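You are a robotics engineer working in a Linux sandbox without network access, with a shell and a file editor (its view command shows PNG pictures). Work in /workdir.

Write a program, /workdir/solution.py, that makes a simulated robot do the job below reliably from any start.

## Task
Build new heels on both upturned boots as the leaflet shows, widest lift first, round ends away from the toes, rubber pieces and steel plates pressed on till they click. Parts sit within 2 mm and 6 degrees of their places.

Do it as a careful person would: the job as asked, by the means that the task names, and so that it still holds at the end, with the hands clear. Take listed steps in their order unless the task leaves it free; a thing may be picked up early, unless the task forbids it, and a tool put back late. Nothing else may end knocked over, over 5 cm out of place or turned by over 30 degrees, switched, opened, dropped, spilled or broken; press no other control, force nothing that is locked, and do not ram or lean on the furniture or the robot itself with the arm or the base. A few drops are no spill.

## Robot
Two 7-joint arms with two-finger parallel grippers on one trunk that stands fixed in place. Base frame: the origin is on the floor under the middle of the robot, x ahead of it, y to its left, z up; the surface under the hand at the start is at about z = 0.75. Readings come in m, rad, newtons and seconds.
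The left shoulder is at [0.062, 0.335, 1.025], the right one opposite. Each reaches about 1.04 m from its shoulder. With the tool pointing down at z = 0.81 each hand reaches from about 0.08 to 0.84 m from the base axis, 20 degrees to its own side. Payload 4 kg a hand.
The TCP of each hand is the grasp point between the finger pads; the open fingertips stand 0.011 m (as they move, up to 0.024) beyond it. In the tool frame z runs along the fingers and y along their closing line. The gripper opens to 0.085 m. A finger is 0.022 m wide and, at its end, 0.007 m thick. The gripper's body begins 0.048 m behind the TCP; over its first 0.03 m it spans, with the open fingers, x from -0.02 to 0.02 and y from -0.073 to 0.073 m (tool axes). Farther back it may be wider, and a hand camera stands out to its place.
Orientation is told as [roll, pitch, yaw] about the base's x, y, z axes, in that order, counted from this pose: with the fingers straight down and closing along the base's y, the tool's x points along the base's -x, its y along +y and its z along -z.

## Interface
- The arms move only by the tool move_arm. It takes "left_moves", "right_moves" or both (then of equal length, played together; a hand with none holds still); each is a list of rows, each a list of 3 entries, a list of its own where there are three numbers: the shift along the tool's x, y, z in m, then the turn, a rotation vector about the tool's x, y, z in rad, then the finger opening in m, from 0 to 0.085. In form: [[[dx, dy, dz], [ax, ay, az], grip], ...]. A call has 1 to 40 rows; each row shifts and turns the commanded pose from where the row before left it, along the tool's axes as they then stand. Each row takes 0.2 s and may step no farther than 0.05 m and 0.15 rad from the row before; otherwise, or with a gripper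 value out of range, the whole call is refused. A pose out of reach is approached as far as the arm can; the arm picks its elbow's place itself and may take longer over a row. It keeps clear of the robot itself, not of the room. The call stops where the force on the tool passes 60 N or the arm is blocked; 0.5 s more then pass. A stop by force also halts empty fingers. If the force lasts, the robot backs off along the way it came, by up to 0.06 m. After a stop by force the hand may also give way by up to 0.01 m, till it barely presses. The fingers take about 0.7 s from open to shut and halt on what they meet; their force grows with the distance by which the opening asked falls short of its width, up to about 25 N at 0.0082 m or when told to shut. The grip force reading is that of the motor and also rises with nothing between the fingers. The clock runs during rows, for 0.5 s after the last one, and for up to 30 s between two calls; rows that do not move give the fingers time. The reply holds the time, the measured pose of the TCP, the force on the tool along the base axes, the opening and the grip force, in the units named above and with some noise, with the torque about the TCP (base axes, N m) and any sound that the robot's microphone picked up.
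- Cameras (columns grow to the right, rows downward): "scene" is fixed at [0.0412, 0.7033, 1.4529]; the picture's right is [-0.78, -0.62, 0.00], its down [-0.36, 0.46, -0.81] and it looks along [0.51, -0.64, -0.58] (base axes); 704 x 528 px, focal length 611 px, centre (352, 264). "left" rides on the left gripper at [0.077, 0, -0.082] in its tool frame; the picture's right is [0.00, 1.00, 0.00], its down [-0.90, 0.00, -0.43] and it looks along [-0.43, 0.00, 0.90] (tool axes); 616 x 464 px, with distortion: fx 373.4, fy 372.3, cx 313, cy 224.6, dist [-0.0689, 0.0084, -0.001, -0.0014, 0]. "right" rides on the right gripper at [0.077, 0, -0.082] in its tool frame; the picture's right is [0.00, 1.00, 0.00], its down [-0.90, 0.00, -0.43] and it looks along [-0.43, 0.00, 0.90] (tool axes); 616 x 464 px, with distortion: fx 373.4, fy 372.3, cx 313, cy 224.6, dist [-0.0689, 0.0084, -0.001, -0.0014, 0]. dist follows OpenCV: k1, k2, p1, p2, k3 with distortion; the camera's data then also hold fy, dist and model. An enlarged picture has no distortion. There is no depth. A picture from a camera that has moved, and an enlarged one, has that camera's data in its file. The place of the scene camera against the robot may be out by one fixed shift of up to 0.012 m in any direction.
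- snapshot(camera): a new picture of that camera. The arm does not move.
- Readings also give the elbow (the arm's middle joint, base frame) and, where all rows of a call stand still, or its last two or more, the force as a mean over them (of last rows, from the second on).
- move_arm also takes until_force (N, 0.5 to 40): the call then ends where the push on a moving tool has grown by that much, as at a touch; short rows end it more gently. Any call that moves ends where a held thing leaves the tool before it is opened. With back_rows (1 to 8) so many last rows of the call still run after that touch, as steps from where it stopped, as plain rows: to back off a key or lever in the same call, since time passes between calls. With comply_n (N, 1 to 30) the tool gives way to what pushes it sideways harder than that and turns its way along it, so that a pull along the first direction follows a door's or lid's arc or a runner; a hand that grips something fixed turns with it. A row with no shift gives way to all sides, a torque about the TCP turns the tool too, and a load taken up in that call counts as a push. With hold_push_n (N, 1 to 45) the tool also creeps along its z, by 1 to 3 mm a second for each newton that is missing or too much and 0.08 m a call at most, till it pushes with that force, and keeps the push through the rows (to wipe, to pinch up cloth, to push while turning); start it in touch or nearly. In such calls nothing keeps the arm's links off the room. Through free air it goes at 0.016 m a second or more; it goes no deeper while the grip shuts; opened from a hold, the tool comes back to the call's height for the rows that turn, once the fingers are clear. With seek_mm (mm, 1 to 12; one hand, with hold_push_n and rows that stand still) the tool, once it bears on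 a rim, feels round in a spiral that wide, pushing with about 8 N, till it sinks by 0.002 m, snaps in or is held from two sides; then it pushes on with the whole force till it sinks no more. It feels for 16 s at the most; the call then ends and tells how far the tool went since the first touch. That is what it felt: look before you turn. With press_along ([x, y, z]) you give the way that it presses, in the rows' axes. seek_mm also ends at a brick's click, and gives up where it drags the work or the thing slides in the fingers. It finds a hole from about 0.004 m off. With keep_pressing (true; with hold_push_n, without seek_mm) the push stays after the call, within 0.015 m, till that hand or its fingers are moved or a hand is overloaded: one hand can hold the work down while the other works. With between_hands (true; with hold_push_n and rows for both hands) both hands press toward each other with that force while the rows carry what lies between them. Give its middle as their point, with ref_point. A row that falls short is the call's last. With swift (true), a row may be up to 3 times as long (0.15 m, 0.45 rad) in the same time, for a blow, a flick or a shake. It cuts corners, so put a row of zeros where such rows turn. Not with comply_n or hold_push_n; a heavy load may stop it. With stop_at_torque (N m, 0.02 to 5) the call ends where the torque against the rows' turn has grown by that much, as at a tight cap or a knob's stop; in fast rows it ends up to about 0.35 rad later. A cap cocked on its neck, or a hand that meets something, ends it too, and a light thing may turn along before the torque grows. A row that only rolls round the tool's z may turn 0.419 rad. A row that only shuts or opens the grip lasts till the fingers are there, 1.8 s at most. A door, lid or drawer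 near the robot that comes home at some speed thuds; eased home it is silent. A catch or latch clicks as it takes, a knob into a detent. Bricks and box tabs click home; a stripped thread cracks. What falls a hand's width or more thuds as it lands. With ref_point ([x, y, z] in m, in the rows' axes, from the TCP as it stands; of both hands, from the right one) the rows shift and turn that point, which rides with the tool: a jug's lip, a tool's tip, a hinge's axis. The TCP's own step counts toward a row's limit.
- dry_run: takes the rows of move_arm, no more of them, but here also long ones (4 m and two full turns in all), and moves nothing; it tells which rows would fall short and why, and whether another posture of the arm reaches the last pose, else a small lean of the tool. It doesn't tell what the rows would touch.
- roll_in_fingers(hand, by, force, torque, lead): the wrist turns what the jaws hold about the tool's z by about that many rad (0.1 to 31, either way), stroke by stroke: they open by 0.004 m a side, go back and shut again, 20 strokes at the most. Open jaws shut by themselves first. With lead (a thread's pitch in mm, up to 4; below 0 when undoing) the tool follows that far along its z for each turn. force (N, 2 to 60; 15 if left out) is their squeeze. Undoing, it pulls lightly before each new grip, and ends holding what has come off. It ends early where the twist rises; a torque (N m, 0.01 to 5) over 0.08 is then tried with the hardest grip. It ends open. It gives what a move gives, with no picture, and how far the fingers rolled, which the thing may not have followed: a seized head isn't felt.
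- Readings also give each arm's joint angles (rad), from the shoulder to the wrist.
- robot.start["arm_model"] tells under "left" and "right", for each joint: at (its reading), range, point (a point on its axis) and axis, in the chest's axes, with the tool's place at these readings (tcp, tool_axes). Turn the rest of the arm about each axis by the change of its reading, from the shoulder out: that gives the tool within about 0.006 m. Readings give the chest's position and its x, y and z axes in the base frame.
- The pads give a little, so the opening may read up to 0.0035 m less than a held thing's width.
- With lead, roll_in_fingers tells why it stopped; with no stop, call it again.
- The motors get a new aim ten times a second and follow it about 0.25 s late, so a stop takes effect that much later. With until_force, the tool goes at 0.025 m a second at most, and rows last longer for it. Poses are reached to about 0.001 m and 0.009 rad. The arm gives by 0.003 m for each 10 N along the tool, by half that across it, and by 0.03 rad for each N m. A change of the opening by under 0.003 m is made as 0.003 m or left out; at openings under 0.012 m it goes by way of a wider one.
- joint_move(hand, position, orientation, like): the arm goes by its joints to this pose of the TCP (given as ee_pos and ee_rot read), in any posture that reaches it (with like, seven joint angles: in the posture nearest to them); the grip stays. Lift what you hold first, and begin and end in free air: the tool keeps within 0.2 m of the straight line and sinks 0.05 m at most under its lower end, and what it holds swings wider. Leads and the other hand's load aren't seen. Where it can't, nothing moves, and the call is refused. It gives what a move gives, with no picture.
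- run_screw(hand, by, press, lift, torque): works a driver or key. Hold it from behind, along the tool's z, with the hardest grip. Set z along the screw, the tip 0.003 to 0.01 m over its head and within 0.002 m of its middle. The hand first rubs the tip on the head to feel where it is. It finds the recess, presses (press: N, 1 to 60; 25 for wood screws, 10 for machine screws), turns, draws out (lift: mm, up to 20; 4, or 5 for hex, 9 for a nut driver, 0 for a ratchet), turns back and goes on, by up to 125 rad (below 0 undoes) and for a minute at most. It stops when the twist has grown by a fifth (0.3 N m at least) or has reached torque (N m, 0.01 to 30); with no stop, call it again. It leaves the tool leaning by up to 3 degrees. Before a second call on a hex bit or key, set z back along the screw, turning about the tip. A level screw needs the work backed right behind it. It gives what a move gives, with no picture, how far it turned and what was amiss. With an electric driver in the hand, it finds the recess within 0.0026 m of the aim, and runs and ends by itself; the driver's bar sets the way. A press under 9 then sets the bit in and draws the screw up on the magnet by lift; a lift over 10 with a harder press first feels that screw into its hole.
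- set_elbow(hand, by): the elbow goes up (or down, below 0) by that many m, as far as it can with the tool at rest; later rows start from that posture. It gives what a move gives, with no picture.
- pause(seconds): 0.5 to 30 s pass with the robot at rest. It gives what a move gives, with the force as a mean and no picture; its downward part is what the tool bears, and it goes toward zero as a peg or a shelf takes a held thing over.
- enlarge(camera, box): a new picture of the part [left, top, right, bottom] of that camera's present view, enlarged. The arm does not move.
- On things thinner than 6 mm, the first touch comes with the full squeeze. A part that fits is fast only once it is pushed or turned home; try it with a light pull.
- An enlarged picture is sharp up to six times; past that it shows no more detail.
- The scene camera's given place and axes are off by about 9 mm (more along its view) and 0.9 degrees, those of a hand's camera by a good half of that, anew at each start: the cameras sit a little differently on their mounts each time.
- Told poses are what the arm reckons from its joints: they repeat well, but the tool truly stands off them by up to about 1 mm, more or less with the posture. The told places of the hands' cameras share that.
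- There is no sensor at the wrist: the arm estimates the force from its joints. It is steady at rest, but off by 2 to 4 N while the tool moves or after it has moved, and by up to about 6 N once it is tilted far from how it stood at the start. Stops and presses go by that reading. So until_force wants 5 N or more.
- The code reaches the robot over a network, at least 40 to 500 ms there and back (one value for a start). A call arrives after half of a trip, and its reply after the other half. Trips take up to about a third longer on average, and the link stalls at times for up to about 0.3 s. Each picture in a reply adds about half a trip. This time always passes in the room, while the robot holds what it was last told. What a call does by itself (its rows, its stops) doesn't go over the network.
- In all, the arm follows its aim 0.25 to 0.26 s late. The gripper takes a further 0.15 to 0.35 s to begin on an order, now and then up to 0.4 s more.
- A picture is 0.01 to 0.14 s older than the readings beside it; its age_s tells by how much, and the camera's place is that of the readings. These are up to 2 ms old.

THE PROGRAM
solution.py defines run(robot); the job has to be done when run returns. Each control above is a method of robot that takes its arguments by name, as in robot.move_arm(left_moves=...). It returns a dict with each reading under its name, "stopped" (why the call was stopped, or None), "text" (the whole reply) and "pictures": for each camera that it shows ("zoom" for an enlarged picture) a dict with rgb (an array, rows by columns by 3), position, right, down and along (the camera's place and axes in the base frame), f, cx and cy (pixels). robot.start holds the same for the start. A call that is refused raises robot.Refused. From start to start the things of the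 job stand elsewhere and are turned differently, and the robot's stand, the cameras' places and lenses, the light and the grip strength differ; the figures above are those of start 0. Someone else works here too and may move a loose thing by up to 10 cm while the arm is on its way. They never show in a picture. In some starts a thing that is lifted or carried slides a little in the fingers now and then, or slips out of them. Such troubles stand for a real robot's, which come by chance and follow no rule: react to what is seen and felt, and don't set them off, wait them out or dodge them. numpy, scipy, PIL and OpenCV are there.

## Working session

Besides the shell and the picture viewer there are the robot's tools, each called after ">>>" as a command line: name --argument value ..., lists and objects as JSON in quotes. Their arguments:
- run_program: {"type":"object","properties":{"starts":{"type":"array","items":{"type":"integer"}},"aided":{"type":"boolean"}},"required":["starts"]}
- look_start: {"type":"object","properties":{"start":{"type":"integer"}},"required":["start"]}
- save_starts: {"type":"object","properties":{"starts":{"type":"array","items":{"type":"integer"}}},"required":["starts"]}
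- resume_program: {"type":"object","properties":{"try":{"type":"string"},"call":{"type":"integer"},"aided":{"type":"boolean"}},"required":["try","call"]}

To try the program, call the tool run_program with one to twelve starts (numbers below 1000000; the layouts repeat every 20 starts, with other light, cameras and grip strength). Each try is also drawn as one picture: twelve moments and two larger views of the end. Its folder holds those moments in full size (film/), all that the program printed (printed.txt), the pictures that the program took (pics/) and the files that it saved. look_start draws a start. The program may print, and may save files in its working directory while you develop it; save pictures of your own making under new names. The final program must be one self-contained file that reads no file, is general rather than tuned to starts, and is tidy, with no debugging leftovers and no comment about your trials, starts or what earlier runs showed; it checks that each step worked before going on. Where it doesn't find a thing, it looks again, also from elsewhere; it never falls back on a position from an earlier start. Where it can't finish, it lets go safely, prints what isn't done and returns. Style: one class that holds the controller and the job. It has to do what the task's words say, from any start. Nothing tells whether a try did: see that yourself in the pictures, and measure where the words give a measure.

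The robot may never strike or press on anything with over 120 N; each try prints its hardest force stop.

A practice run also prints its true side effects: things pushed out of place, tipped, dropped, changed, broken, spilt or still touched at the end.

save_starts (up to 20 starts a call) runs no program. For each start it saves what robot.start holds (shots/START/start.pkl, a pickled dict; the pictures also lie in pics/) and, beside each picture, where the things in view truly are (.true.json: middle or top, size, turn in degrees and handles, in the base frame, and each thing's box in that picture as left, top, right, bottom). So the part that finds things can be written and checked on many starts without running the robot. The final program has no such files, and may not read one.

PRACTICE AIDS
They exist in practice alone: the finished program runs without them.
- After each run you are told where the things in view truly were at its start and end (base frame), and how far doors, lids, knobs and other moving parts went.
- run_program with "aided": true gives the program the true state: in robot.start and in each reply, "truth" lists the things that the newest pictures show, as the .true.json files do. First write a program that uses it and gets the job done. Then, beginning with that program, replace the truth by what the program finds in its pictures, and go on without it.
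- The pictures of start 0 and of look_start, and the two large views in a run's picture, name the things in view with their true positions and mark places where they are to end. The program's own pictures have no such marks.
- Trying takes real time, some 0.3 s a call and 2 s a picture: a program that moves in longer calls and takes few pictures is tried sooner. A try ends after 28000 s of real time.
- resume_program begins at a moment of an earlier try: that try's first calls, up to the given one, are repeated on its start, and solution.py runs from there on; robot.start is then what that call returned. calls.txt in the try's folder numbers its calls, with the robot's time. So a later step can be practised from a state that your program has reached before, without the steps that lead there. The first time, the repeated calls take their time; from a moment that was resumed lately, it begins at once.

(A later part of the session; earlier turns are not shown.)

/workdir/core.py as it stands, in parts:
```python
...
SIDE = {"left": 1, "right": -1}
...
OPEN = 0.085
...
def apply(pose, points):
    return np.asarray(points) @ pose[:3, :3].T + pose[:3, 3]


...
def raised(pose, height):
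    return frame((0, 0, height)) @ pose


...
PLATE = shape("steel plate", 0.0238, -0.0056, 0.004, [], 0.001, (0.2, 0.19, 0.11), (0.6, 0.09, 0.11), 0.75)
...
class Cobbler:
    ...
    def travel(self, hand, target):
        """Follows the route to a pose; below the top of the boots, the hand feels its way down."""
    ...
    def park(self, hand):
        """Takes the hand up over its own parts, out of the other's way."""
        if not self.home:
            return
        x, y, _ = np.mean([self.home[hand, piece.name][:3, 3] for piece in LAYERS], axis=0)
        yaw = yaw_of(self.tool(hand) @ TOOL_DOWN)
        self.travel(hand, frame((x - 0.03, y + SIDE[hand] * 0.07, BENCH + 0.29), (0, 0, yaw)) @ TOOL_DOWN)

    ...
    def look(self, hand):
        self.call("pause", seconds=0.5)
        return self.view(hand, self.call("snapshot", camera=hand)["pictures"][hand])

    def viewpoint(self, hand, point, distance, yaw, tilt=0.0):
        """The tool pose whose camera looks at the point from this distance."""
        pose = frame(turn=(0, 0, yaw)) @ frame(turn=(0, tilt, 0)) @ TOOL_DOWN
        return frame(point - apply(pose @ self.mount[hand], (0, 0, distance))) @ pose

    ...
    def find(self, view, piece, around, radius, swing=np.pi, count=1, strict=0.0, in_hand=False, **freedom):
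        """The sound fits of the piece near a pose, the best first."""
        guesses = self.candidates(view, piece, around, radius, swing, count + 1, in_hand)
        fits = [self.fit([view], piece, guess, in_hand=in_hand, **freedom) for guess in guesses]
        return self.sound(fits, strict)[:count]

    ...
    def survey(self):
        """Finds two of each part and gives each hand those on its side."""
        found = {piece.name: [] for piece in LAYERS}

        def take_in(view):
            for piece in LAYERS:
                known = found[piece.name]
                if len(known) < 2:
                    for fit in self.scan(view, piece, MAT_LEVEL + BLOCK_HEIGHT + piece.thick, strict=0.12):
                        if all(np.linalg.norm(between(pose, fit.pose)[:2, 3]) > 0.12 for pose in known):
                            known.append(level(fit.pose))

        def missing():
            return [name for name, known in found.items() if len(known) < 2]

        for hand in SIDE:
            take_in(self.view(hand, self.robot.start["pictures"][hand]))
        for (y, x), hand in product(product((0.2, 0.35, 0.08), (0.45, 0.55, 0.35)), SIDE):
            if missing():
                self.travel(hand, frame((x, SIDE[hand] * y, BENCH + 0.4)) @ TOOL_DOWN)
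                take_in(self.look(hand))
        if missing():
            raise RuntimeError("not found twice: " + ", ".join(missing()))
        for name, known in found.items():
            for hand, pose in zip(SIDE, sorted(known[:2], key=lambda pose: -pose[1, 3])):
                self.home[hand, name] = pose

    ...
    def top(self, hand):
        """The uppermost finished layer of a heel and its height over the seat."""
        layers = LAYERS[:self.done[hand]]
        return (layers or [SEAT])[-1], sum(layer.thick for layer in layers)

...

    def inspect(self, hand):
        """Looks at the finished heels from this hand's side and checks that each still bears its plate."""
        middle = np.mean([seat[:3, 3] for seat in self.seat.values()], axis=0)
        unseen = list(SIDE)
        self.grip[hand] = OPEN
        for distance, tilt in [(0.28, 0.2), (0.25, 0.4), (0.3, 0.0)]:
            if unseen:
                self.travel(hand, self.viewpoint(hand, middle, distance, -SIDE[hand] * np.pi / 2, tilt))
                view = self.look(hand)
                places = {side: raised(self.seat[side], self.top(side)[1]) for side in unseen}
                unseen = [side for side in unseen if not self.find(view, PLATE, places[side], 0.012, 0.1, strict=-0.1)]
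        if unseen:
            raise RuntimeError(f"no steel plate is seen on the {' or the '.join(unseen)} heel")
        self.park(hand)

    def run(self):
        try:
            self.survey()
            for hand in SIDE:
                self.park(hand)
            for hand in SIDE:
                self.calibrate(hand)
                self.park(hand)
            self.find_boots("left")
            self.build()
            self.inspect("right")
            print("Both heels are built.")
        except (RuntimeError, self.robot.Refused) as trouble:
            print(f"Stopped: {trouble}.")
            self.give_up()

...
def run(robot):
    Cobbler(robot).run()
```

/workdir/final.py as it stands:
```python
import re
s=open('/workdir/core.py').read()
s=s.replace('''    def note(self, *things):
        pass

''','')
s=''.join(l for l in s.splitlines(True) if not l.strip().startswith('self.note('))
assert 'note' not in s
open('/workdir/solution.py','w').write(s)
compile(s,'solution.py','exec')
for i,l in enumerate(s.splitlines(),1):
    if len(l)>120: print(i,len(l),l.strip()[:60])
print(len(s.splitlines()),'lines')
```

View /workdir/v/a.jpg

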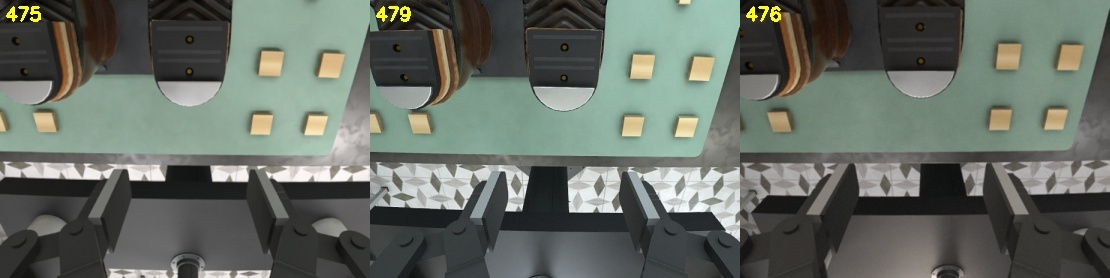

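>>> run_program --starts '[3212,3313,3414,3515,3616,3717,3818,3919,4004,4106,4208,4309]'

```text
start 3212: the program ran to its end; ended at 703 s after 435 calls; force stops 0; side effects: none; picture: runs/024_start3212/film.png
truly, at the start (base frame, m): wide heel lift middle [0.448, 0.25, 0.772], turned -84.0 degrees; medium heel lift middle [0.449, 0.345, 0.772], turned -90.0 degrees; narrow heel lift middle [0.55, 0.25, 0.772], turned -96.0 degrees; wide heel lift middle [0.448, -0.12, 0.772], turned -96.0 degrees; medium heel lift middle [0.449, -0.215, 0.772], turned -90.0 degrees; narrow heel lift middle [0.55, -0.12, 0.772], turned -84.0 degrees; rubber top piece middle [0.55, 0.345, 0.773], turned -90.0 degrees; steel heel plate middle [0.646, 0.297, 0.768], turned -90.0 degrees; rubber top piece middle [0.55, -0.215, 0.773], turned -90.0 degrees; steel heel plate middle [0.646, -0.167, 0.768], turned -90.0 degrees; boot last stand middle [0.662, 0.065, 0.853], turned -90.0 degrees
truly, at the end (base frame, m): wide heel lift middle [0.569, 0.127, 0.926], turned -90.0 degrees; medium heel lift middle [0.57, 0.127, 0.932], turned -90.0 degrees; narrow heel lift middle [0.57, 0.127, 0.938], turned -90.0 degrees; wide heel lift middle [0.569, 0.004, 0.926], turned -90.0 degrees; medium heel lift middle [0.57, 0.004, 0.932], turned -90.0 degrees; narrow heel lift middle [0.57, 0.004, 0.938], turned -90.0 degrees; rubber top piece middle [0.57, 0.127, 0.945], turned -90.0 degrees; steel heel plate middle [0.551, 0.127, 0.949], turned -89.0 degrees; rubber top piece middle [0.57, 0.003, 0.945], turned -90.0 degrees; steel heel plate middle [0.551, 0.003, 0.949], turned -91.0 degrees; yellow duster middle [0.498, 0.529, 0.767], its own corners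 [[0.406, 0.563, 0.751], [0.408, 0.48, 0.759], [0.59, 0.527, 0.751], [0.509, 0.635, 0.751]], 28% lying open; beige rag middle [0.542, -0.419, 0.767], its own corners [[0.553, -0.425, 0.753], [0.625, -0.466, 0.753], [0.475, -0.521, 0.757], [0.47, -0.379, 0.753]], 38% lying open; black-bristled shoe brush middle [0.681, -0.38, 0.768], turned -108.0 degrees; black polish lid middle [0.71, 0.46, 0.764], turned -80.0 degrees; black polish tin middle [0.71, 0.46, 0.758], turned -80.0 degrees; boot last stand middle [0.662, 0.065, 0.853], turned -90.0 degrees
Stopped: the right hand did not reach its aim: the arm fell short.

start 3313: the program ran to its end; ended at 747 s after 431 calls; force stops 0; side effects: none; picture: runs/024_start3313/film.png
truly, at the start (base frame, m): wide heel lift middle [0.398, 0.15, 0.772], turned -84.0 degrees; medium heel lift middle [0.399, 0.245, 0.772], turned -90.0 degrees; narrow heel lift middle [0.5, 0.15, 0.772], turned -96.0 degrees; wide heel lift middle [0.398, -0.22, 0.772], turned -96.0 degrees; medium heel lift middle [0.399, -0.315, 0.772], turned -90.0 degrees; narrow heel lift middle [0.499, -0.22, 0.772], turned -84.0 degrees; rubber top piece middle [0.5, 0.245, 0.773], turned -90.0 degrees; steel heel plate middle [0.596, 0.197, 0.768], turned -90.0 degrees; rubber top piece middle [0.5, -0.315, 0.773], turned -90.0 degrees; steel heel plate middle [0.596, -0.267, 0.768], turned -90.0 degrees; boot last stand middle [0.612, -0.035, 0.853], turned -90.0 degrees; heeling board middle [0.545, -0.035, 0.759], turned -90.0 degrees; yellow duster middle [0.448, 0.429, 0.767], its own corners [[0.356, 0.463, 0.751], [0.359, 0.38, 0.759], [0.54, 0.427, 0.751], [0.459, 0.534, 0.751]], 28% lying open
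truly, at the end (base frame, m): wide heel lift middle [0.518, 0.026, 0.926], turned -90.0 degrees; narrow heel lift middle [0.52, 0.027, 0.938], turned -90.0 degrees; wide heel lift middle [0.519, -0.097, 0.926], turned -90.0 degrees; medium heel lift middle [0.519, -0.097, 0.932], turned -90.0 degrees; narrow heel lift middle [0.52, -0.097, 0.938], turned -90.0 degrees; rubber top piece middle [0.52, 0.027, 0.945], turned -90.0 degrees; steel heel plate middle [0.501, 0.027, 0.949], turned -90.0 degrees; rubber top piece middle [0.52, -0.097, 0.945], turned -90.0 degrees; steel heel plate middle [0.501, -0.097, 0.949], turned -90.0 degrees; yellow duster middle [0.448, 0.429, 0.767], its own corners [[0.356, 0.463, 0.751], [0.359, 0.38, 0.759], [0.54, 0.427, 0.751], [0.459, 0.534, 0.751]], 28% lying open; beige rag middle [0.492, -0.519, 0.767], its own corners [[0.503, -0.525, 0.753], [0.575, -0.566, 0.753], [0.424, -0.622, 0.757], [0.42, -0.479, 0.753]], 38% lying open; black-bristled shoe brush middle [0.631, -0.481, 0.768], turned -108.0 degrees; black polish lid middle [0.66, 0.36, 0.764], turned -80.0 degrees; boot last stand middle [0.612, -0.035, 0.853], turned -90.0 degrees; heeling board middle [0.545, -0.035, 0.759], turned -90.0 degrees; brown polish lid middle [0.75, 0.42, 0.764], turned -60.0 degrees
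Both heels are built.

start 3414: the program ran to its end; ended at 736 s after 452 calls; force stops 0; side effects: none; picture: runs/024_start3414/film.png
truly, at the start (base frame, m): wide heel lift middle [0.398, 0.3, 0.772], turned -84.0 degrees; medium heel lift middle [0.399, 0.395, 0.772], turned -90.0 degrees; narrow heel lift middle [0.5, 0.3, 0.772], turned -96.0 degrees; wide heel lift middle [0.398, -0.07, 0.772], turned -96.0 degrees; medium heel lift middle [0.399, -0.165, 0.772], turned -90.0 degrees; narrow heel lift middle [0.499, -0.07, 0.772], turned -84.0 degrees; rubber top piece middle [0.5, 0.395, 0.773], turned -90.0 degrees; steel heel plate middle [0.596, 0.347, 0.768], turned -90.0 degrees; rubber top piece middle [0.5, -0.165, 0.773], turned -90.0 degrees; steel heel plate middle [0.596, -0.117, 0.768], turned -90.0 degrees; boot last stand middle [0.612, 0.115, 0.853], turned -90.0 degrees; heeling board middle [0.545, 0.115, 0.759], turned -90.0 degrees
truly, at the end (base frame, m): wide heel lift middle [0.519, 0.177, 0.926], turned -90.0 degrees; medium heel lift middle [0.52, 0.177, 0.932], turned -90.0 degrees; narrow heel lift middle [0.52, 0.177, 0.938], turned -90.0 degrees; wide heel lift middle [0.519, 0.053, 0.926], turned -90.0 degrees; medium heel lift middle [0.519, 0.053, 0.932], turned -90.0 degrees; narrow heel lift middle [0.52, 0.053, 0.938], turned -90.0 degrees; rubber top piece middle [0.52, 0.177, 0.945], turned -89.0 degrees; steel heel plate middle [0.501, 0.177, 0.949], turned -90.0 degrees; rubber top piece middle [0.52, 0.053, 0.945], turned -90.0 degrees; steel heel plate middle [0.501, 0.053, 0.949], turned -90.0 degrees; yellow duster middle [0.449, 0.579, 0.767], its own corners [[0.356,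 0.613, 0.751], [0.359, 0.53, 0.759], [0.54, 0.577, 0.751], [0.459, 0.684, 0.751]], 28% lying open; beige rag middle [0.492, -0.369, 0.767], its own corners [[0.503, -0.375, 0.753], [0.575, -0.416, 0.753], [0.424, -0.472, 0.757], [0.42, -0.329, 0.753]], 38% lying open; black polish lid middle [0.66, 0.51, 0.764], turned -80.0 degrees; black-bristled shoe brush middle [0.631, -0.331, 0.768], turned -108.0 degrees; black polish tin middle [0.66, 0.51, 0.758], turned -80.0 degrees; boot last stand middle [0.612, 0.115, 0.853], turned -90.0 degrees
Stopped: the right hand did not reach its aim: the arm fell short.

start 3515: the program ran to its end; ended at 744 s after 440 calls; force stops 0; side effects: none; picture: runs/024_start3515/film.png
truly, at the start (base frame, m): wide heel lift middle [0.448, 0.2, 0.772], turned -84.0 degrees; medium heel lift middle [0.449, 0.295, 0.772], turned -90.0 degrees; narrow heel lift middle [0.55, 0.2, 0.772], turned -96.0 degrees; wide heel lift middle [0.448, -0.17, 0.772], turned -96.0 degrees; medium heel lift middle [0.449, -0.265, 0.772], turned -90.0 degrees; narrow heel lift middle [0.55, -0.17, 0.772], turned -84.0 degrees; rubber top piece middle [0.55, 0.295, 0.773], turned -90.0 degrees; steel heel plate middle [0.646, 0.247, 0.768], turned -90.0 degrees; rubber top piece middle [0.55, -0.265, 0.773], turned -90.0 degrees; steel heel plate middle [0.646, -0.217, 0.768], turned -90.0 degrees; boot last stand middle [0.662, 0.015, 0.853], turned -90.0 degrees
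truly, at the end (base frame, m): wide heel lift middle [0.569, 0.077, 0.926], turned -92.0 degrees; medium heel lift middle [0.57, 0.077, 0.932], turned -90.0 degrees; narrow heel lift middle [0.57, 0.077, 0.938], turned -90.0 degrees; wide heel lift middle [0.569, -0.047, 0.926], turned -90.0 degrees; medium heel lift middle [0.569, -0.047, 0.932], turned -90.0 degrees; narrow heel lift middle [0.57, -0.047, 0.938], turned -90.0 degrees; rubber top piece middle [0.57, 0.077, 0.945], turned -90.0 degrees; steel heel plate middle [0.551, 0.077, 0.949], turned -90.0 degrees; rubber top piece middle [0.57, -0.047, 0.945], turned -89.0 degrees; steel heel plate middle [0.551, -0.047, 0.949], turned -89.0 degrees; yellow duster middle [0.498, 0.479, 0.767], its own corners [[0.406, 0.513, 0.751], [0.408, 0.43, 0.759], [0.59, 0.477, 0.751], [0.509, 0.585, 0.751]], 28% lying open; beige rag middle [0.542, -0.469, 0.767], its own corners [[0.553, -0.475, 0.753], [0.625, -0.516, 0.753], [0.475, -0.571, 0.757], [0.47, -0.429, 0.753]], 38% lying open; black polish lid middle [0.71, 0.41, 0.764], turned -80.0 degrees; black-bristled shoe brush middle [0.681, -0.43, 0.768], turned -108.0 degrees; black polish tin middle [0.71, 0.41, 0.758], turned -80.0 degrees; boot last stand middle [0.662, 0.015, 0.853], turned -90.0 degrees
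Stopped: the right hand did not reach its aim: the arm fell short.

start 3616: the program ran to its end; ended at 692 s after 440 calls; force stops 0; side effects: none; picture: runs/024_start3616/film.png
truly, at the start (base frame, m): wide heel lift middle [0.348, 0.15, 0.772], turned -84.0 degrees; medium heel lift middle [0.349, 0.245, 0.772], turned -90.0 degrees; narrow heel lift middle [0.45, 0.15, 0.772], turned -96.0 degrees; wide heel lift middle [0.348, -0.22, 0.772], turned -96.0 degrees; medium heel lift middle [0.349, -0.315, 0.772], turned -90.0 degrees; narrow heel lift middle [0.449, -0.22, 0.772], turned -84.0 degrees; rubber top piece middle [0.45, 0.245, 0.773], turned -90.0 degrees; steel heel plate middle [0.546, 0.197, 0.768], turned -90.0 degrees; rubber top piece middle [0.45, -0.315, 0.773], turned -90.0 degrees; steel heel plate middle [0.546, -0.267, 0.768], turned -90.0 degrees; boot last stand middle [0.562, -0.035, 0.853], turned -90.0 degrees; heeling board middle [0.495, -0.035, 0.759], turned -90.0 degrees
truly, at the end (base frame, m): wide heel lift middle [0.468, 0.026, 0.926], turned -90.0 degrees; medium heel lift middle [0.469, 0.026, 0.932], turned -90.0 degrees; narrow heel lift middle [0.47, 0.027, 0.938], turned -90.0 degrees; wide heel lift middle [0.468, -0.097, 0.926], turned -90.0 degrees; medium heel lift middle [0.469, -0.097, 0.932], turned -90.0 degrees; narrow heel lift middle [0.47, -0.097, 0.938], turned -90.0 degrees; rubber top piece middle [0.47, 0.027, 0.945], turned -89.0 degrees; steel heel plate middle [0.451, 0.027, 0.949], turned -89.0 degrees; rubber top piece middle [0.47, -0.097, 0.945], turned -90.0 degrees; steel heel plate middle [0.451, -0.097, 0.949], turned -90.0 degrees; yellow duster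 middle [0.398, 0.429, 0.767], its own corners [[0.306, 0.463, 0.751], [0.309, 0.38, 0.759], [0.49, 0.427, 0.751], [0.409, 0.534, 0.751]], 28% lying open; beige rag middle [0.442, -0.519, 0.767], its own corners [[0.453, -0.525, 0.753], [0.525, -0.566, 0.753], [0.374, -0.622, 0.757], [0.37, -0.479, 0.753]], 38% lying open; black-bristled shoe brush middle [0.581, -0.481, 0.768], turned -108.0 degrees; black polish lid middle [0.61, 0.36, 0.764], turned -80.0 degrees; black polish tin middle [0.61, 0.36, 0.758], turned -80.0 degrees; boot last stand middle [0.562, -0.035, 0.853], turned -90.0 degrees
Both heels are built.

start 3717: the program ran to its end; ended at 713 s after 457 calls; force stops 0; side effects: none; picture: runs/024_start3717/film.png
truly, at the start (base frame, m): wide heel lift middle [0.298, 0.2, 0.772], turned -84.0 degrees; medium heel lift middle [0.299, 0.295, 0.772], turned -90.0 degrees; narrow heel lift middle [0.4, 0.2, 0.772], turned -96.0 degrees; wide heel lift middle [0.298, -0.17, 0.772], turned -96.0 degrees; medium heel lift middle [0.299, -0.265, 0.772], turned -90.0 degrees; narrow heel lift middle [0.399, -0.17, 0.772], turned -84.0 degrees; rubber top piece middle [0.4, 0.295, 0.773], turned -90.0 degrees; steel heel plate middle [0.496, 0.247, 0.768], turned -90.0 degrees; rubber top piece middle [0.4, -0.265, 0.773], turned -90.0 degrees; steel heel plate middle [0.496, -0.217, 0.768], turned -90.0 degrees; boot last stand middle [0.512, 0.015, 0.853], turned -90.0 degrees; heeling board middle [0.445, 0.015, 0.759], turned -90.0 degrees
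truly, at the end (base frame, m): wide heel lift middle [0.419, 0.077, 0.926], turned -90.0 degrees; narrow heel lift middle [0.42, 0.077, 0.938], turned -90.0 degrees; wide heel lift middle [0.419, -0.047, 0.926], turned -90.0 degrees; medium heel lift middle [0.419, -0.047, 0.932], turned -90.0 degrees; narrow heel lift middle [0.42, -0.047, 0.938], turned -91.0 degrees; rubber top piece middle [0.42, 0.077, 0.945], turned -90.0 degrees; steel heel plate middle [0.401, 0.077, 0.949], turned -90.0 degrees; rubber top piece middle [0.42, -0.047, 0.945], turned -90.0 degrees; steel heel plate middle [0.401, -0.047, 0.949], turned -90.0 degrees; yellow duster middle [0.349, 0.479, 0.767], its own corners [[0.256, 0.513, 0.751], [0.259, 0.43, 0.759], [0.44, 0.477, 0.751], [0.359, 0.584, 0.751]], 28% lying open; beige rag middle [0.392, -0.469, 0.767], its own corners [[0.403, -0.475, 0.753], [0.475, -0.516, 0.753], [0.324, -0.572, 0.757], [0.32, -0.429, 0.753]], 38% lying open; black-bristled shoe brush middle [0.531, -0.431, 0.768], turned -108.0 degrees; black polish lid middle [0.56, 0.41, 0.764], turned -80.0 degrees; boot last stand middle [0.512, 0.015, 0.853], turned -90.0 degrees; canvas white lid middle [0.55, 0.51, 0.764], turned -105.0 degrees; heeling board middle [0.445, 0.015, 0.759], turned -90.0 degrees
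Trying again: a piece slipped out of the fingers.
Both heels are built.

start 3818: the program ran to its end; ended at 671 s after 441 calls; force stops 0; side effects: none; picture: runs/024_start3818/film.png
truly, at the start (base frame, m): wide heel lift middle [0.348, 0.2, 0.772], turned -84.0 degrees; medium heel lift middle [0.349, 0.295, 0.772], turned -90.0 degrees; narrow heel lift middle [0.45, 0.2, 0.772], turned -96.0 degrees; wide heel lift middle [0.348, -0.17, 0.772], turned -96.0 degrees; medium heel lift middle [0.349, -0.265, 0.772], turned -90.0 degrees; narrow heel lift middle [0.449, -0.17, 0.772], turned -84.0 degrees; rubber top piece middle [0.45, 0.295, 0.773], turned -90.0 degrees; steel heel plate middle [0.546, 0.247, 0.768], turned -90.0 degrees; rubber top piece middle [0.45, -0.265, 0.773], turned -90.0 degrees; steel heel plate middle [0.546, -0.217, 0.768], turned -90.0 degrees; boot last stand middle [0.562, 0.015, 0.853], turned -90.0 degrees; heeling board middle [0.495, 0.015, 0.759], turned -90.0 degrees
truly, at the end (base frame, m): wide heel lift middle [0.469, 0.077, 0.926], turned -90.0 degrees; medium heel lift middle [0.469, 0.077, 0.932], turned -90.0 degrees; narrow heel lift middle [0.47, 0.077, 0.938], turned -90.0 degrees; wide heel lift middle [0.469, -0.047, 0.926], turned -90.0 degrees; medium heel lift middle [0.469, -0.047, 0.932], turned -90.0 degrees; narrow heel lift middle [0.47, -0.047, 0.938], turned -90.0 degrees; rubber top piece middle [0.47, 0.077, 0.945], turned -90.0 degrees; steel heel plate middle [0.451, 0.077, 0.949], turned -89.0 degrees; rubber top piece middle [0.47, -0.047, 0.945], turned -90.0 degrees; steel heel plate middle [0.451, -0.047, 0.949], turned -90.0 degrees; yellow duster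 middle [0.399, 0.479, 0.767], its own corners [[0.306, 0.513, 0.751], [0.309, 0.43, 0.759], [0.49, 0.477, 0.751], [0.409, 0.584, 0.751]], 28% lying open; beige rag middle [0.442, -0.469, 0.767], its own corners [[0.453, -0.475, 0.753], [0.525, -0.516, 0.753], [0.374, -0.572, 0.757], [0.37, -0.429, 0.753]], 38% lying open; black-bristled shoe brush middle [0.581, -0.431, 0.768], turned -108.0 degrees; black polish lid middle [0.61, 0.41, 0.764], turned -80.0 degrees; black polish tin middle [0.61, 0.41, 0.758], turned -80.0 degrees; boot last stand middle [0.562, 0.015, 0.853], turned -90.0 degrees
Both heels are built.

start 3919: the program ran to its end; ended at 850 s after 437 calls; force stops 0; side effects: none; picture: runs/024_start3919/film.png
truly, at the start (base frame, m): wide heel lift middle [0.348, 0.2, 0.772], turned -84.0 degrees; medium heel lift middle [0.349, 0.295, 0.772], turned -90.0 degrees; narrow heel lift middle [0.45, 0.2, 0.772], turned -96.0 degrees; wide heel lift middle [0.348, -0.17, 0.772], turned -96.0 degrees; medium heel lift middle [0.349, -0.265, 0.772], turned -90.0 degrees; narrow heel lift middle [0.449, -0.17, 0.772], turned -84.0 degrees; rubber top piece middle [0.45, 0.295, 0.773], turned -90.0 degrees; steel heel plate middle [0.546, 0.247, 0.768], turned -90.0 degrees; rubber top piece middle [0.45, -0.265, 0.773], turned -90.0 degrees; steel heel plate middle [0.546, -0.217, 0.768], turned -90.0 degrees; boot last stand middle [0.562, 0.015, 0.853], turned -90.0 degrees; heeling board middle [0.495, 0.015, 0.759], turned -90.0 degrees
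truly, at the end (base frame, m): wide heel lift middle [0.469, 0.077, 0.926], turned -89.0 degrees; medium heel lift middle [0.469, 0.077, 0.932], turned -89.0 degrees; narrow heel lift middle [0.47, 0.077, 0.938], turned -89.0 degrees; wide heel lift middle [0.469, -0.047, 0.926], turned -90.0 degrees; medium heel lift middle [0.469, -0.047, 0.932], turned -90.0 degrees; narrow heel lift middle [0.47, -0.047, 0.938], turned -90.0 degrees; rubber top piece middle [0.47, 0.077, 0.945], turned -91.0 degrees; steel heel plate middle [0.451, 0.077, 0.949], turned -91.0 degrees; rubber top piece middle [0.47, -0.047, 0.945], turned -90.0 degrees; steel heel plate middle [0.451, -0.047, 0.949], turned -90.0 degrees; yellow duster middle [0.399, 0.479, 0.767], its own corners [[0.306, 0.513, 0.751], [0.309, 0.43, 0.759], [0.49, 0.477, 0.751], [0.409, 0.584, 0.751]], 28% lying open; beige rag middle [0.442, -0.469, 0.767], its own corners [[0.453, -0.475, 0.753], [0.525, -0.516, 0.753], [0.374, -0.572, 0.757], [0.37, -0.429, 0.753]], 38% lying open; black-bristled shoe brush middle [0.581, -0.431, 0.768], turned -108.0 degrees; black polish lid middle [0.61, 0.41, 0.764], turned -80.0 degrees; black polish tin middle [0.61, 0.41, 0.758], turned -80.0 degrees; boot last stand middle [0.562, 0.015, 0.853], turned -90.0 degrees
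truly, parts that move: brown carton front bottom flap turns from 90 (shut) to 0 (open) degrees: 0 at the start, 0 to 0 on the way, 0 at the end
Both heels are built.

start 4004: the program ran to its end; ended at 720 s after 433 calls; force stops 0; side effects: none; picture: runs/024_start4004/film.png
truly, at the start (base frame, m): wide heel lift middle [0.348, 0.25, 0.772], turned -84.0 degrees; medium heel lift middle [0.349, 0.345, 0.772], turned -90.0 degrees; narrow heel lift middle [0.45, 0.25, 0.772], turned -96.0 degrees; wide heel lift middle [0.348, -0.12, 0.772], turned -96.0 degrees; medium heel lift middle [0.349, -0.215, 0.772], turned -90.0 degrees; narrow heel lift middle [0.449, -0.12, 0.772], turned -84.0 degrees; rubber top piece middle [0.45, 0.345, 0.773], turned -90.0 degrees; steel heel plate middle [0.546, 0.297, 0.768], turned -90.0 degrees; rubber top piece middle [0.45, -0.215, 0.773], turned -90.0 degrees; steel heel plate middle [0.546, -0.167, 0.768], turned -90.0 degrees; boot last stand middle [0.562, 0.065, 0.853], turned -90.0 degrees; heeling board middle [0.495, 0.065, 0.759], turned -90.0 degrees
truly, at the end (base frame, m): wide heel lift middle [0.468, 0.127, 0.926], turned -90.0 degrees; narrow heel lift middle [0.47, 0.127, 0.938], turned -90.0 degrees; wide heel lift middle [0.469, 0.003, 0.926], turned -90.0 degrees; medium heel lift middle [0.469, 0.003, 0.932], turned -90.0 degrees; narrow heel lift middle [0.47, 0.003, 0.938], turned -90.0 degrees; rubber top piece middle [0.47, 0.127, 0.945], turned -90.0 degrees; steel heel plate middle [0.451, 0.127, 0.949], turned -90.0 degrees; rubber top piece middle [0.47, 0.003, 0.945], turned -90.0 degrees; steel heel plate middle [0.451, 0.003, 0.949], turned -90.0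 degrees; yellow duster middle [0.399, 0.529, 0.767], its own corners [[0.306, 0.563, 0.751], [0.309, 0.48, 0.759], [0.49, 0.527, 0.751], [0.409, 0.634, 0.751]], 28% lying open; beige rag middle [0.442, -0.419, 0.767], its own corners [[0.453, -0.425, 0.753], [0.525, -0.466, 0.753], [0.374, -0.522, 0.757], [0.37, -0.379, 0.753]], 38% lying open; black-bristled shoe brush middle [0.581, -0.381, 0.768], turned -108.0 degrees; black polish lid middle [0.61, 0.46, 0.764], turned -80.0 degrees; black polish tin middle [0.61, 0.46, 0.758], turned -80.0 degrees; boot last stand middle [0.562, 0.065, 0.853], turned -90.0 degrees; canvas white lid middle [0.6, 0.56, 0.764], turned -105.0 degrees
Both heels are built.

start 4106: the program ran to its end; ended at 831 s after 478 calls; force stops 0; side effects: none; picture: runs/024_start4106/film.png
truly, at the start (base frame, m): wide heel lift middle [0.448, 0.2, 0.772], turned -84.0 degrees; medium heel lift middle [0.449, 0.295, 0.772], turned -90.0 degrees; narrow heel lift middle [0.55, 0.2, 0.772], turned -96.0 degrees; wide heel lift middle [0.448, -0.17, 0.772], turned -96.0 degrees; medium heel lift middle [0.449, -0.265, 0.772], turned -90.0 degrees; narrow heel lift middle [0.549, -0.17, 0.772], turned -84.0 degrees; rubber top piece middle [0.55, 0.295, 0.773], turned -90.0 degrees; steel heel plate middle [0.646, 0.247, 0.768], turned -90.0 degrees; rubber top piece middle [0.55, -0.265, 0.773], turned -90.0 degrees; steel heel plate middle [0.646, -0.217, 0.768], turned -90.0 degrees; boot last stand middle [0.662, 0.015, 0.853], turned -90.0 degrees; heeling board middle [0.595, 0.015, 0.759], turned -90.0 degrees
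truly, at the end (base frame, m): wide heel lift middle [0.569, 0.077, 0.926], turned -89.0 degrees; medium heel lift middle [0.569, 0.076, 0.932], turned -89.0 degrees; narrow heel lift middle [0.57, 0.077, 0.938], turned -89.0 degrees; wide heel lift middle [0.569, -0.047, 0.926], turned -90.0 degrees; medium heel lift middle [0.569, -0.047, 0.932], turned -90.0 degrees; narrow heel lift middle [0.57, -0.047, 0.938], turned -90.0 degrees; rubber top piece middle [0.57, 0.077, 0.945], turned -90.0 degrees; steel heel plate middle [0.551, 0.077, 0.949], turned -90.0 degrees; rubber top piece middle [0.57, -0.047, 0.945], turned -90.0 degrees; steel heel plate middle [0.551, -0.047, 0.949], turned -90.0 degrees; yellow duster middle [0.499, 0.479, 0.767], its own corners [[0.406, 0.513, 0.751], [0.409, 0.43, 0.759], [0.59, 0.477, 0.751], [0.509, 0.584, 0.751]], 28% lying open; beige rag middle [0.542, -0.469, 0.767], its own corners [[0.553, -0.475, 0.753], [0.625, -0.516, 0.753], [0.474, -0.572, 0.757], [0.47, -0.429, 0.753]], 38% lying open; black polish lid middle [0.71, 0.41, 0.764], turned -80.0 degrees; black-bristled shoe brush middle [0.681, -0.431, 0.768], turned -108.0 degrees; black polish tin middle [0.71, 0.41, 0.758], turned -80.0 degrees; boot last stand middle [0.662, 0.015, 0.853], turned -90.0 degrees
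Trying again: a piece slipped out of the fingers.
Stopped: the right hand did not reach its aim: the arm fell short.

start 4208: the program ran to its end; ended at 751 s after 462 calls; force stops 0; side effects: none; picture: runs/024_start4208/film.png
truly, at the start (base frame, m): wide heel lift middle [0.448, 0.2, 0.772], turned -84.0 degrees; medium heel lift middle [0.449, 0.295, 0.772], turned -90.0 degrees; narrow heel lift middle [0.55, 0.2, 0.772], turned -96.0 degrees; wide heel lift middle [0.448, -0.17, 0.772], turned -96.0 degrees; medium heel lift middle [0.449, -0.265, 0.772], turned -90.0 degrees; narrow heel lift middle [0.549, -0.17, 0.772], turned -84.0 degrees; rubber top piece middle [0.55, 0.295, 0.773], turned -90.0 degrees; steel heel plate middle [0.646, 0.247, 0.768], turned -90.0 degrees; rubber top piece middle [0.55, -0.265, 0.773], turned -90.0 degrees; steel heel plate middle [0.646, -0.217, 0.768], turned -90.0 degrees; boot last stand middle [0.662, 0.015, 0.853], turned -90.0 degrees
truly, at the end (base frame, m): wide heel lift middle [0.568, 0.077, 0.926], turned -90.0 degrees; medium heel lift middle [0.57, 0.077, 0.932], turned -91.0 degrees; narrow heel lift middle [0.57, 0.077, 0.938], turned -91.0 degrees; wide heel lift middle [0.569, -0.046, 0.926], turned -90.0 degrees; medium heel lift middle [0.57, -0.046, 0.932], turned -90.0 degrees; narrow heel lift middle [0.57, -0.046, 0.938], turned -90.0 degrees; rubber top piece middle [0.57, 0.077, 0.945], turned -90.0 degrees; steel heel plate middle [0.551, 0.077, 0.949], turned -90.0 degrees; rubber top piece middle [0.57, -0.047, 0.945], turned -90.0 degrees; steel heel plate middle [0.551, -0.047, 0.949], turned -91.0 degrees; yellow duster middle [0.499, 0.479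, 0.767], its own corners [[0.406, 0.513, 0.751], [0.409, 0.43, 0.759], [0.59, 0.477, 0.751], [0.509, 0.584, 0.751]], 28% lying open; beige rag middle [0.542, -0.469, 0.767], its own corners [[0.553, -0.475, 0.753], [0.625, -0.516, 0.753], [0.474, -0.572, 0.757], [0.47, -0.429, 0.753]], 38% lying open; black-bristled shoe brush middle [0.681, -0.431, 0.768], turned -108.0 degrees; black polish lid middle [0.71, 0.41, 0.764], turned -80.0 degrees; black polish tin middle [0.71, 0.41, 0.758], turned -80.0 degrees; boot last stand middle [0.662, 0.015, 0.853], turned -90.0 degrees
Trying again: a piece slipped out of the fingers.
Stopped: the right hand did not reach its aim: the arm fell short.

start 4309: the program ran to its end; ended at 663 s after 446 calls; force stops 0; side effects: none; picture: runs/024_start4309/film.png
truly, at the start (base frame, m): wide heel lift middle [0.398, 0.3, 0.772], turned -84.0 degrees; medium heel lift middle [0.399, 0.395, 0.772], turned -90.0 degrees; narrow heel lift middle [0.5, 0.3, 0.772], turned -96.0 degrees; wide heel lift middle [0.398, -0.07, 0.772], turned -96.0 degrees; medium heel lift middle [0.399, -0.165, 0.772], turned -90.0 degrees; narrow heel lift middle [0.5, -0.07, 0.772], turned -84.0 degrees; rubber top piece middle [0.5, 0.395, 0.773], turned -90.0 degrees; steel heel plate middle [0.596, 0.347, 0.768], turned -90.0 degrees; rubber top piece middle [0.5, -0.165, 0.773], turned -90.0 degrees; steel heel plate middle [0.596, -0.117, 0.768], turned -90.0 degrees; boot last stand middle [0.612, 0.115, 0.853], turned -90.0 degrees; heeling board middle [0.545, 0.115, 0.759], turned -90.0 degrees
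truly, at the end (base frame, m): wide heel lift middle [0.519, 0.177, 0.926], turned -89.0 degrees; narrow heel lift middle [0.52, 0.177, 0.938], turned -89.0 degrees; wide heel lift middle [0.519, 0.053, 0.926], turned -91.0 degrees; medium heel lift middle [0.519, 0.053, 0.932], turned -91.0 degrees; narrow heel lift middle [0.52, 0.053, 0.938], turned -91.0 degrees; rubber top piece middle [0.52, 0.177, 0.945], turned -91.0 degrees; steel heel plate middle [0.501, 0.177, 0.949], turned -90.0 degrees; rubber top piece middle [0.52, 0.053, 0.945], turned -90.0 degrees; steel heel plate middle [0.501, 0.053, 0.949], turned -90.0 degrees; yellow duster middle [0.448, 0.579, 0.767], its own corners [[0.356, 0.613, 0.751], [0.358, 0.53, 0.759], [0.54, 0.577, 0.751], [0.459, 0.685, 0.751]], 28% lying open; beige rag middle [0.492, -0.369, 0.767], its own corners [[0.503, -0.375, 0.753], [0.575, -0.416, 0.753], [0.425, -0.471, 0.757], [0.42, -0.329, 0.753]], 38% lying open; black-bristled shoe brush middle [0.631, -0.33, 0.768], turned -108.0 degrees; black polish lid middle [0.66, 0.51, 0.764], turned -80.0 degrees; boot last stand middle [0.612, 0.115, 0.853], turned -90.0 degrees; heeling board middle [0.545, 0.115, 0.759], turned -90.0 degrees; brown polish lid middle [0.75, 0.57, 0.764], turned -60.0 degrees
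Stopped: the right hand did not reach its aim: the arm fell short.
```

```bash
cd /workdir && python3 - <<'E'
s=open('core.py').read()
a=s[s.index('    def inspect(self, hand):'):s.index('    def run(self):')]
b='''    def inspect(self, hand):
        """Looks at a finished heel once more and checks that it still bears its plate."""
        place = raised(self.seat[hand], self.top(hand)[1])
        self.grip[hand] = OPEN
        for yaw in (-SIDE[hand] * np.pi / 2, np.pi):
            self.travel(hand, self.viewpoint(hand, apply(place, PLATE.middle), 0.17, yaw))
            if self.find(self.look(hand), PLATE, place, 0.012, 0.1, strict=-0.1):
                return
        raise RuntimeError(f"the {hand} {PLATE.name} is not seen on its heel")

'''
s=s.replace(a,b)
s=s.replace('''            self.inspect("right")
''','''            for hand in SIDE:
                self.inspect(hand)
                self.park(hand)
''')
open('core.py','w').write(s)
E
python3 final.py; tail -62 solution.py
```

```text
1324 lines
                if piece.name in SNAP_FITS and not self.is_on_block(hand, piece, pose):
                    self.put_back(hand)
                elif face_down and attempt:
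                    self.turn_over(hand, piece)
                else:
                    self.put_on(hand, piece)
            except (RuntimeError, self.robot.Refused) as trouble:
                print(f"Trying again: {trouble}.")
                troubled = True
        self.free_hand(hand)

    def build(self):
        for count, piece in enumerate(LAYERS):
            for hand in SIDE:
                if self.done[hand] == count:
                    self.add_layer(hand, piece)
                    self.park(hand)
        if min(self.done.values()) < len(LAYERS):
            raise RuntimeError("a piece could not be fitted")

    def inspect(self, hand):
        """Looks at a finished heel once more and checks that it still bears its plate."""
        place = raised(self.seat[hand], self.top(hand)[1])
        self.grip[hand] = OPEN
        for yaw in (-SIDE[hand] * np.pi / 2, np.pi):
            self.travel(hand, self.viewpoint(hand, apply(place, PLATE.middle), 0.17, yaw))
            if self.find(self.look(hand), PLATE, place, 0.012, 0.1, strict=-0.1):
                return
        raise RuntimeError(f"the {hand} {PLATE.name} is not seen on its heel")

    def run(self):
        try:
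            self.survey()
            for hand in SIDE:
                self.park(hand)
            for hand in SIDE:
                self.calibrate(hand)
                self.park(hand)
            self.find_boots("left")
            self.build()
            for hand in SIDE:
                self.inspect(hand)
                self.park(hand)
            print("Both heels are built.")
        except (RuntimeError, self.robot.Refused) as trouble:
            print(f"Stopped: {trouble}.")
            self.give_up()

    def give_up(self):
        """Lets go safely and tells what is not done."""
        for hand in SIDE:
            for step in (self.free_hand, self.park):
                try:
                    step(hand)
                except (RuntimeError, self.robot.Refused) as trouble:
                    print(f"While clearing the hands: {trouble}.")
            if self.done[hand] < len(LAYERS):
                print(f"Not done on the {hand} boot:", ", ".join(piece.name for piece in LAYERS[self.done[hand]:]))


def run(robot):
    Cobbler(robot).run()
```

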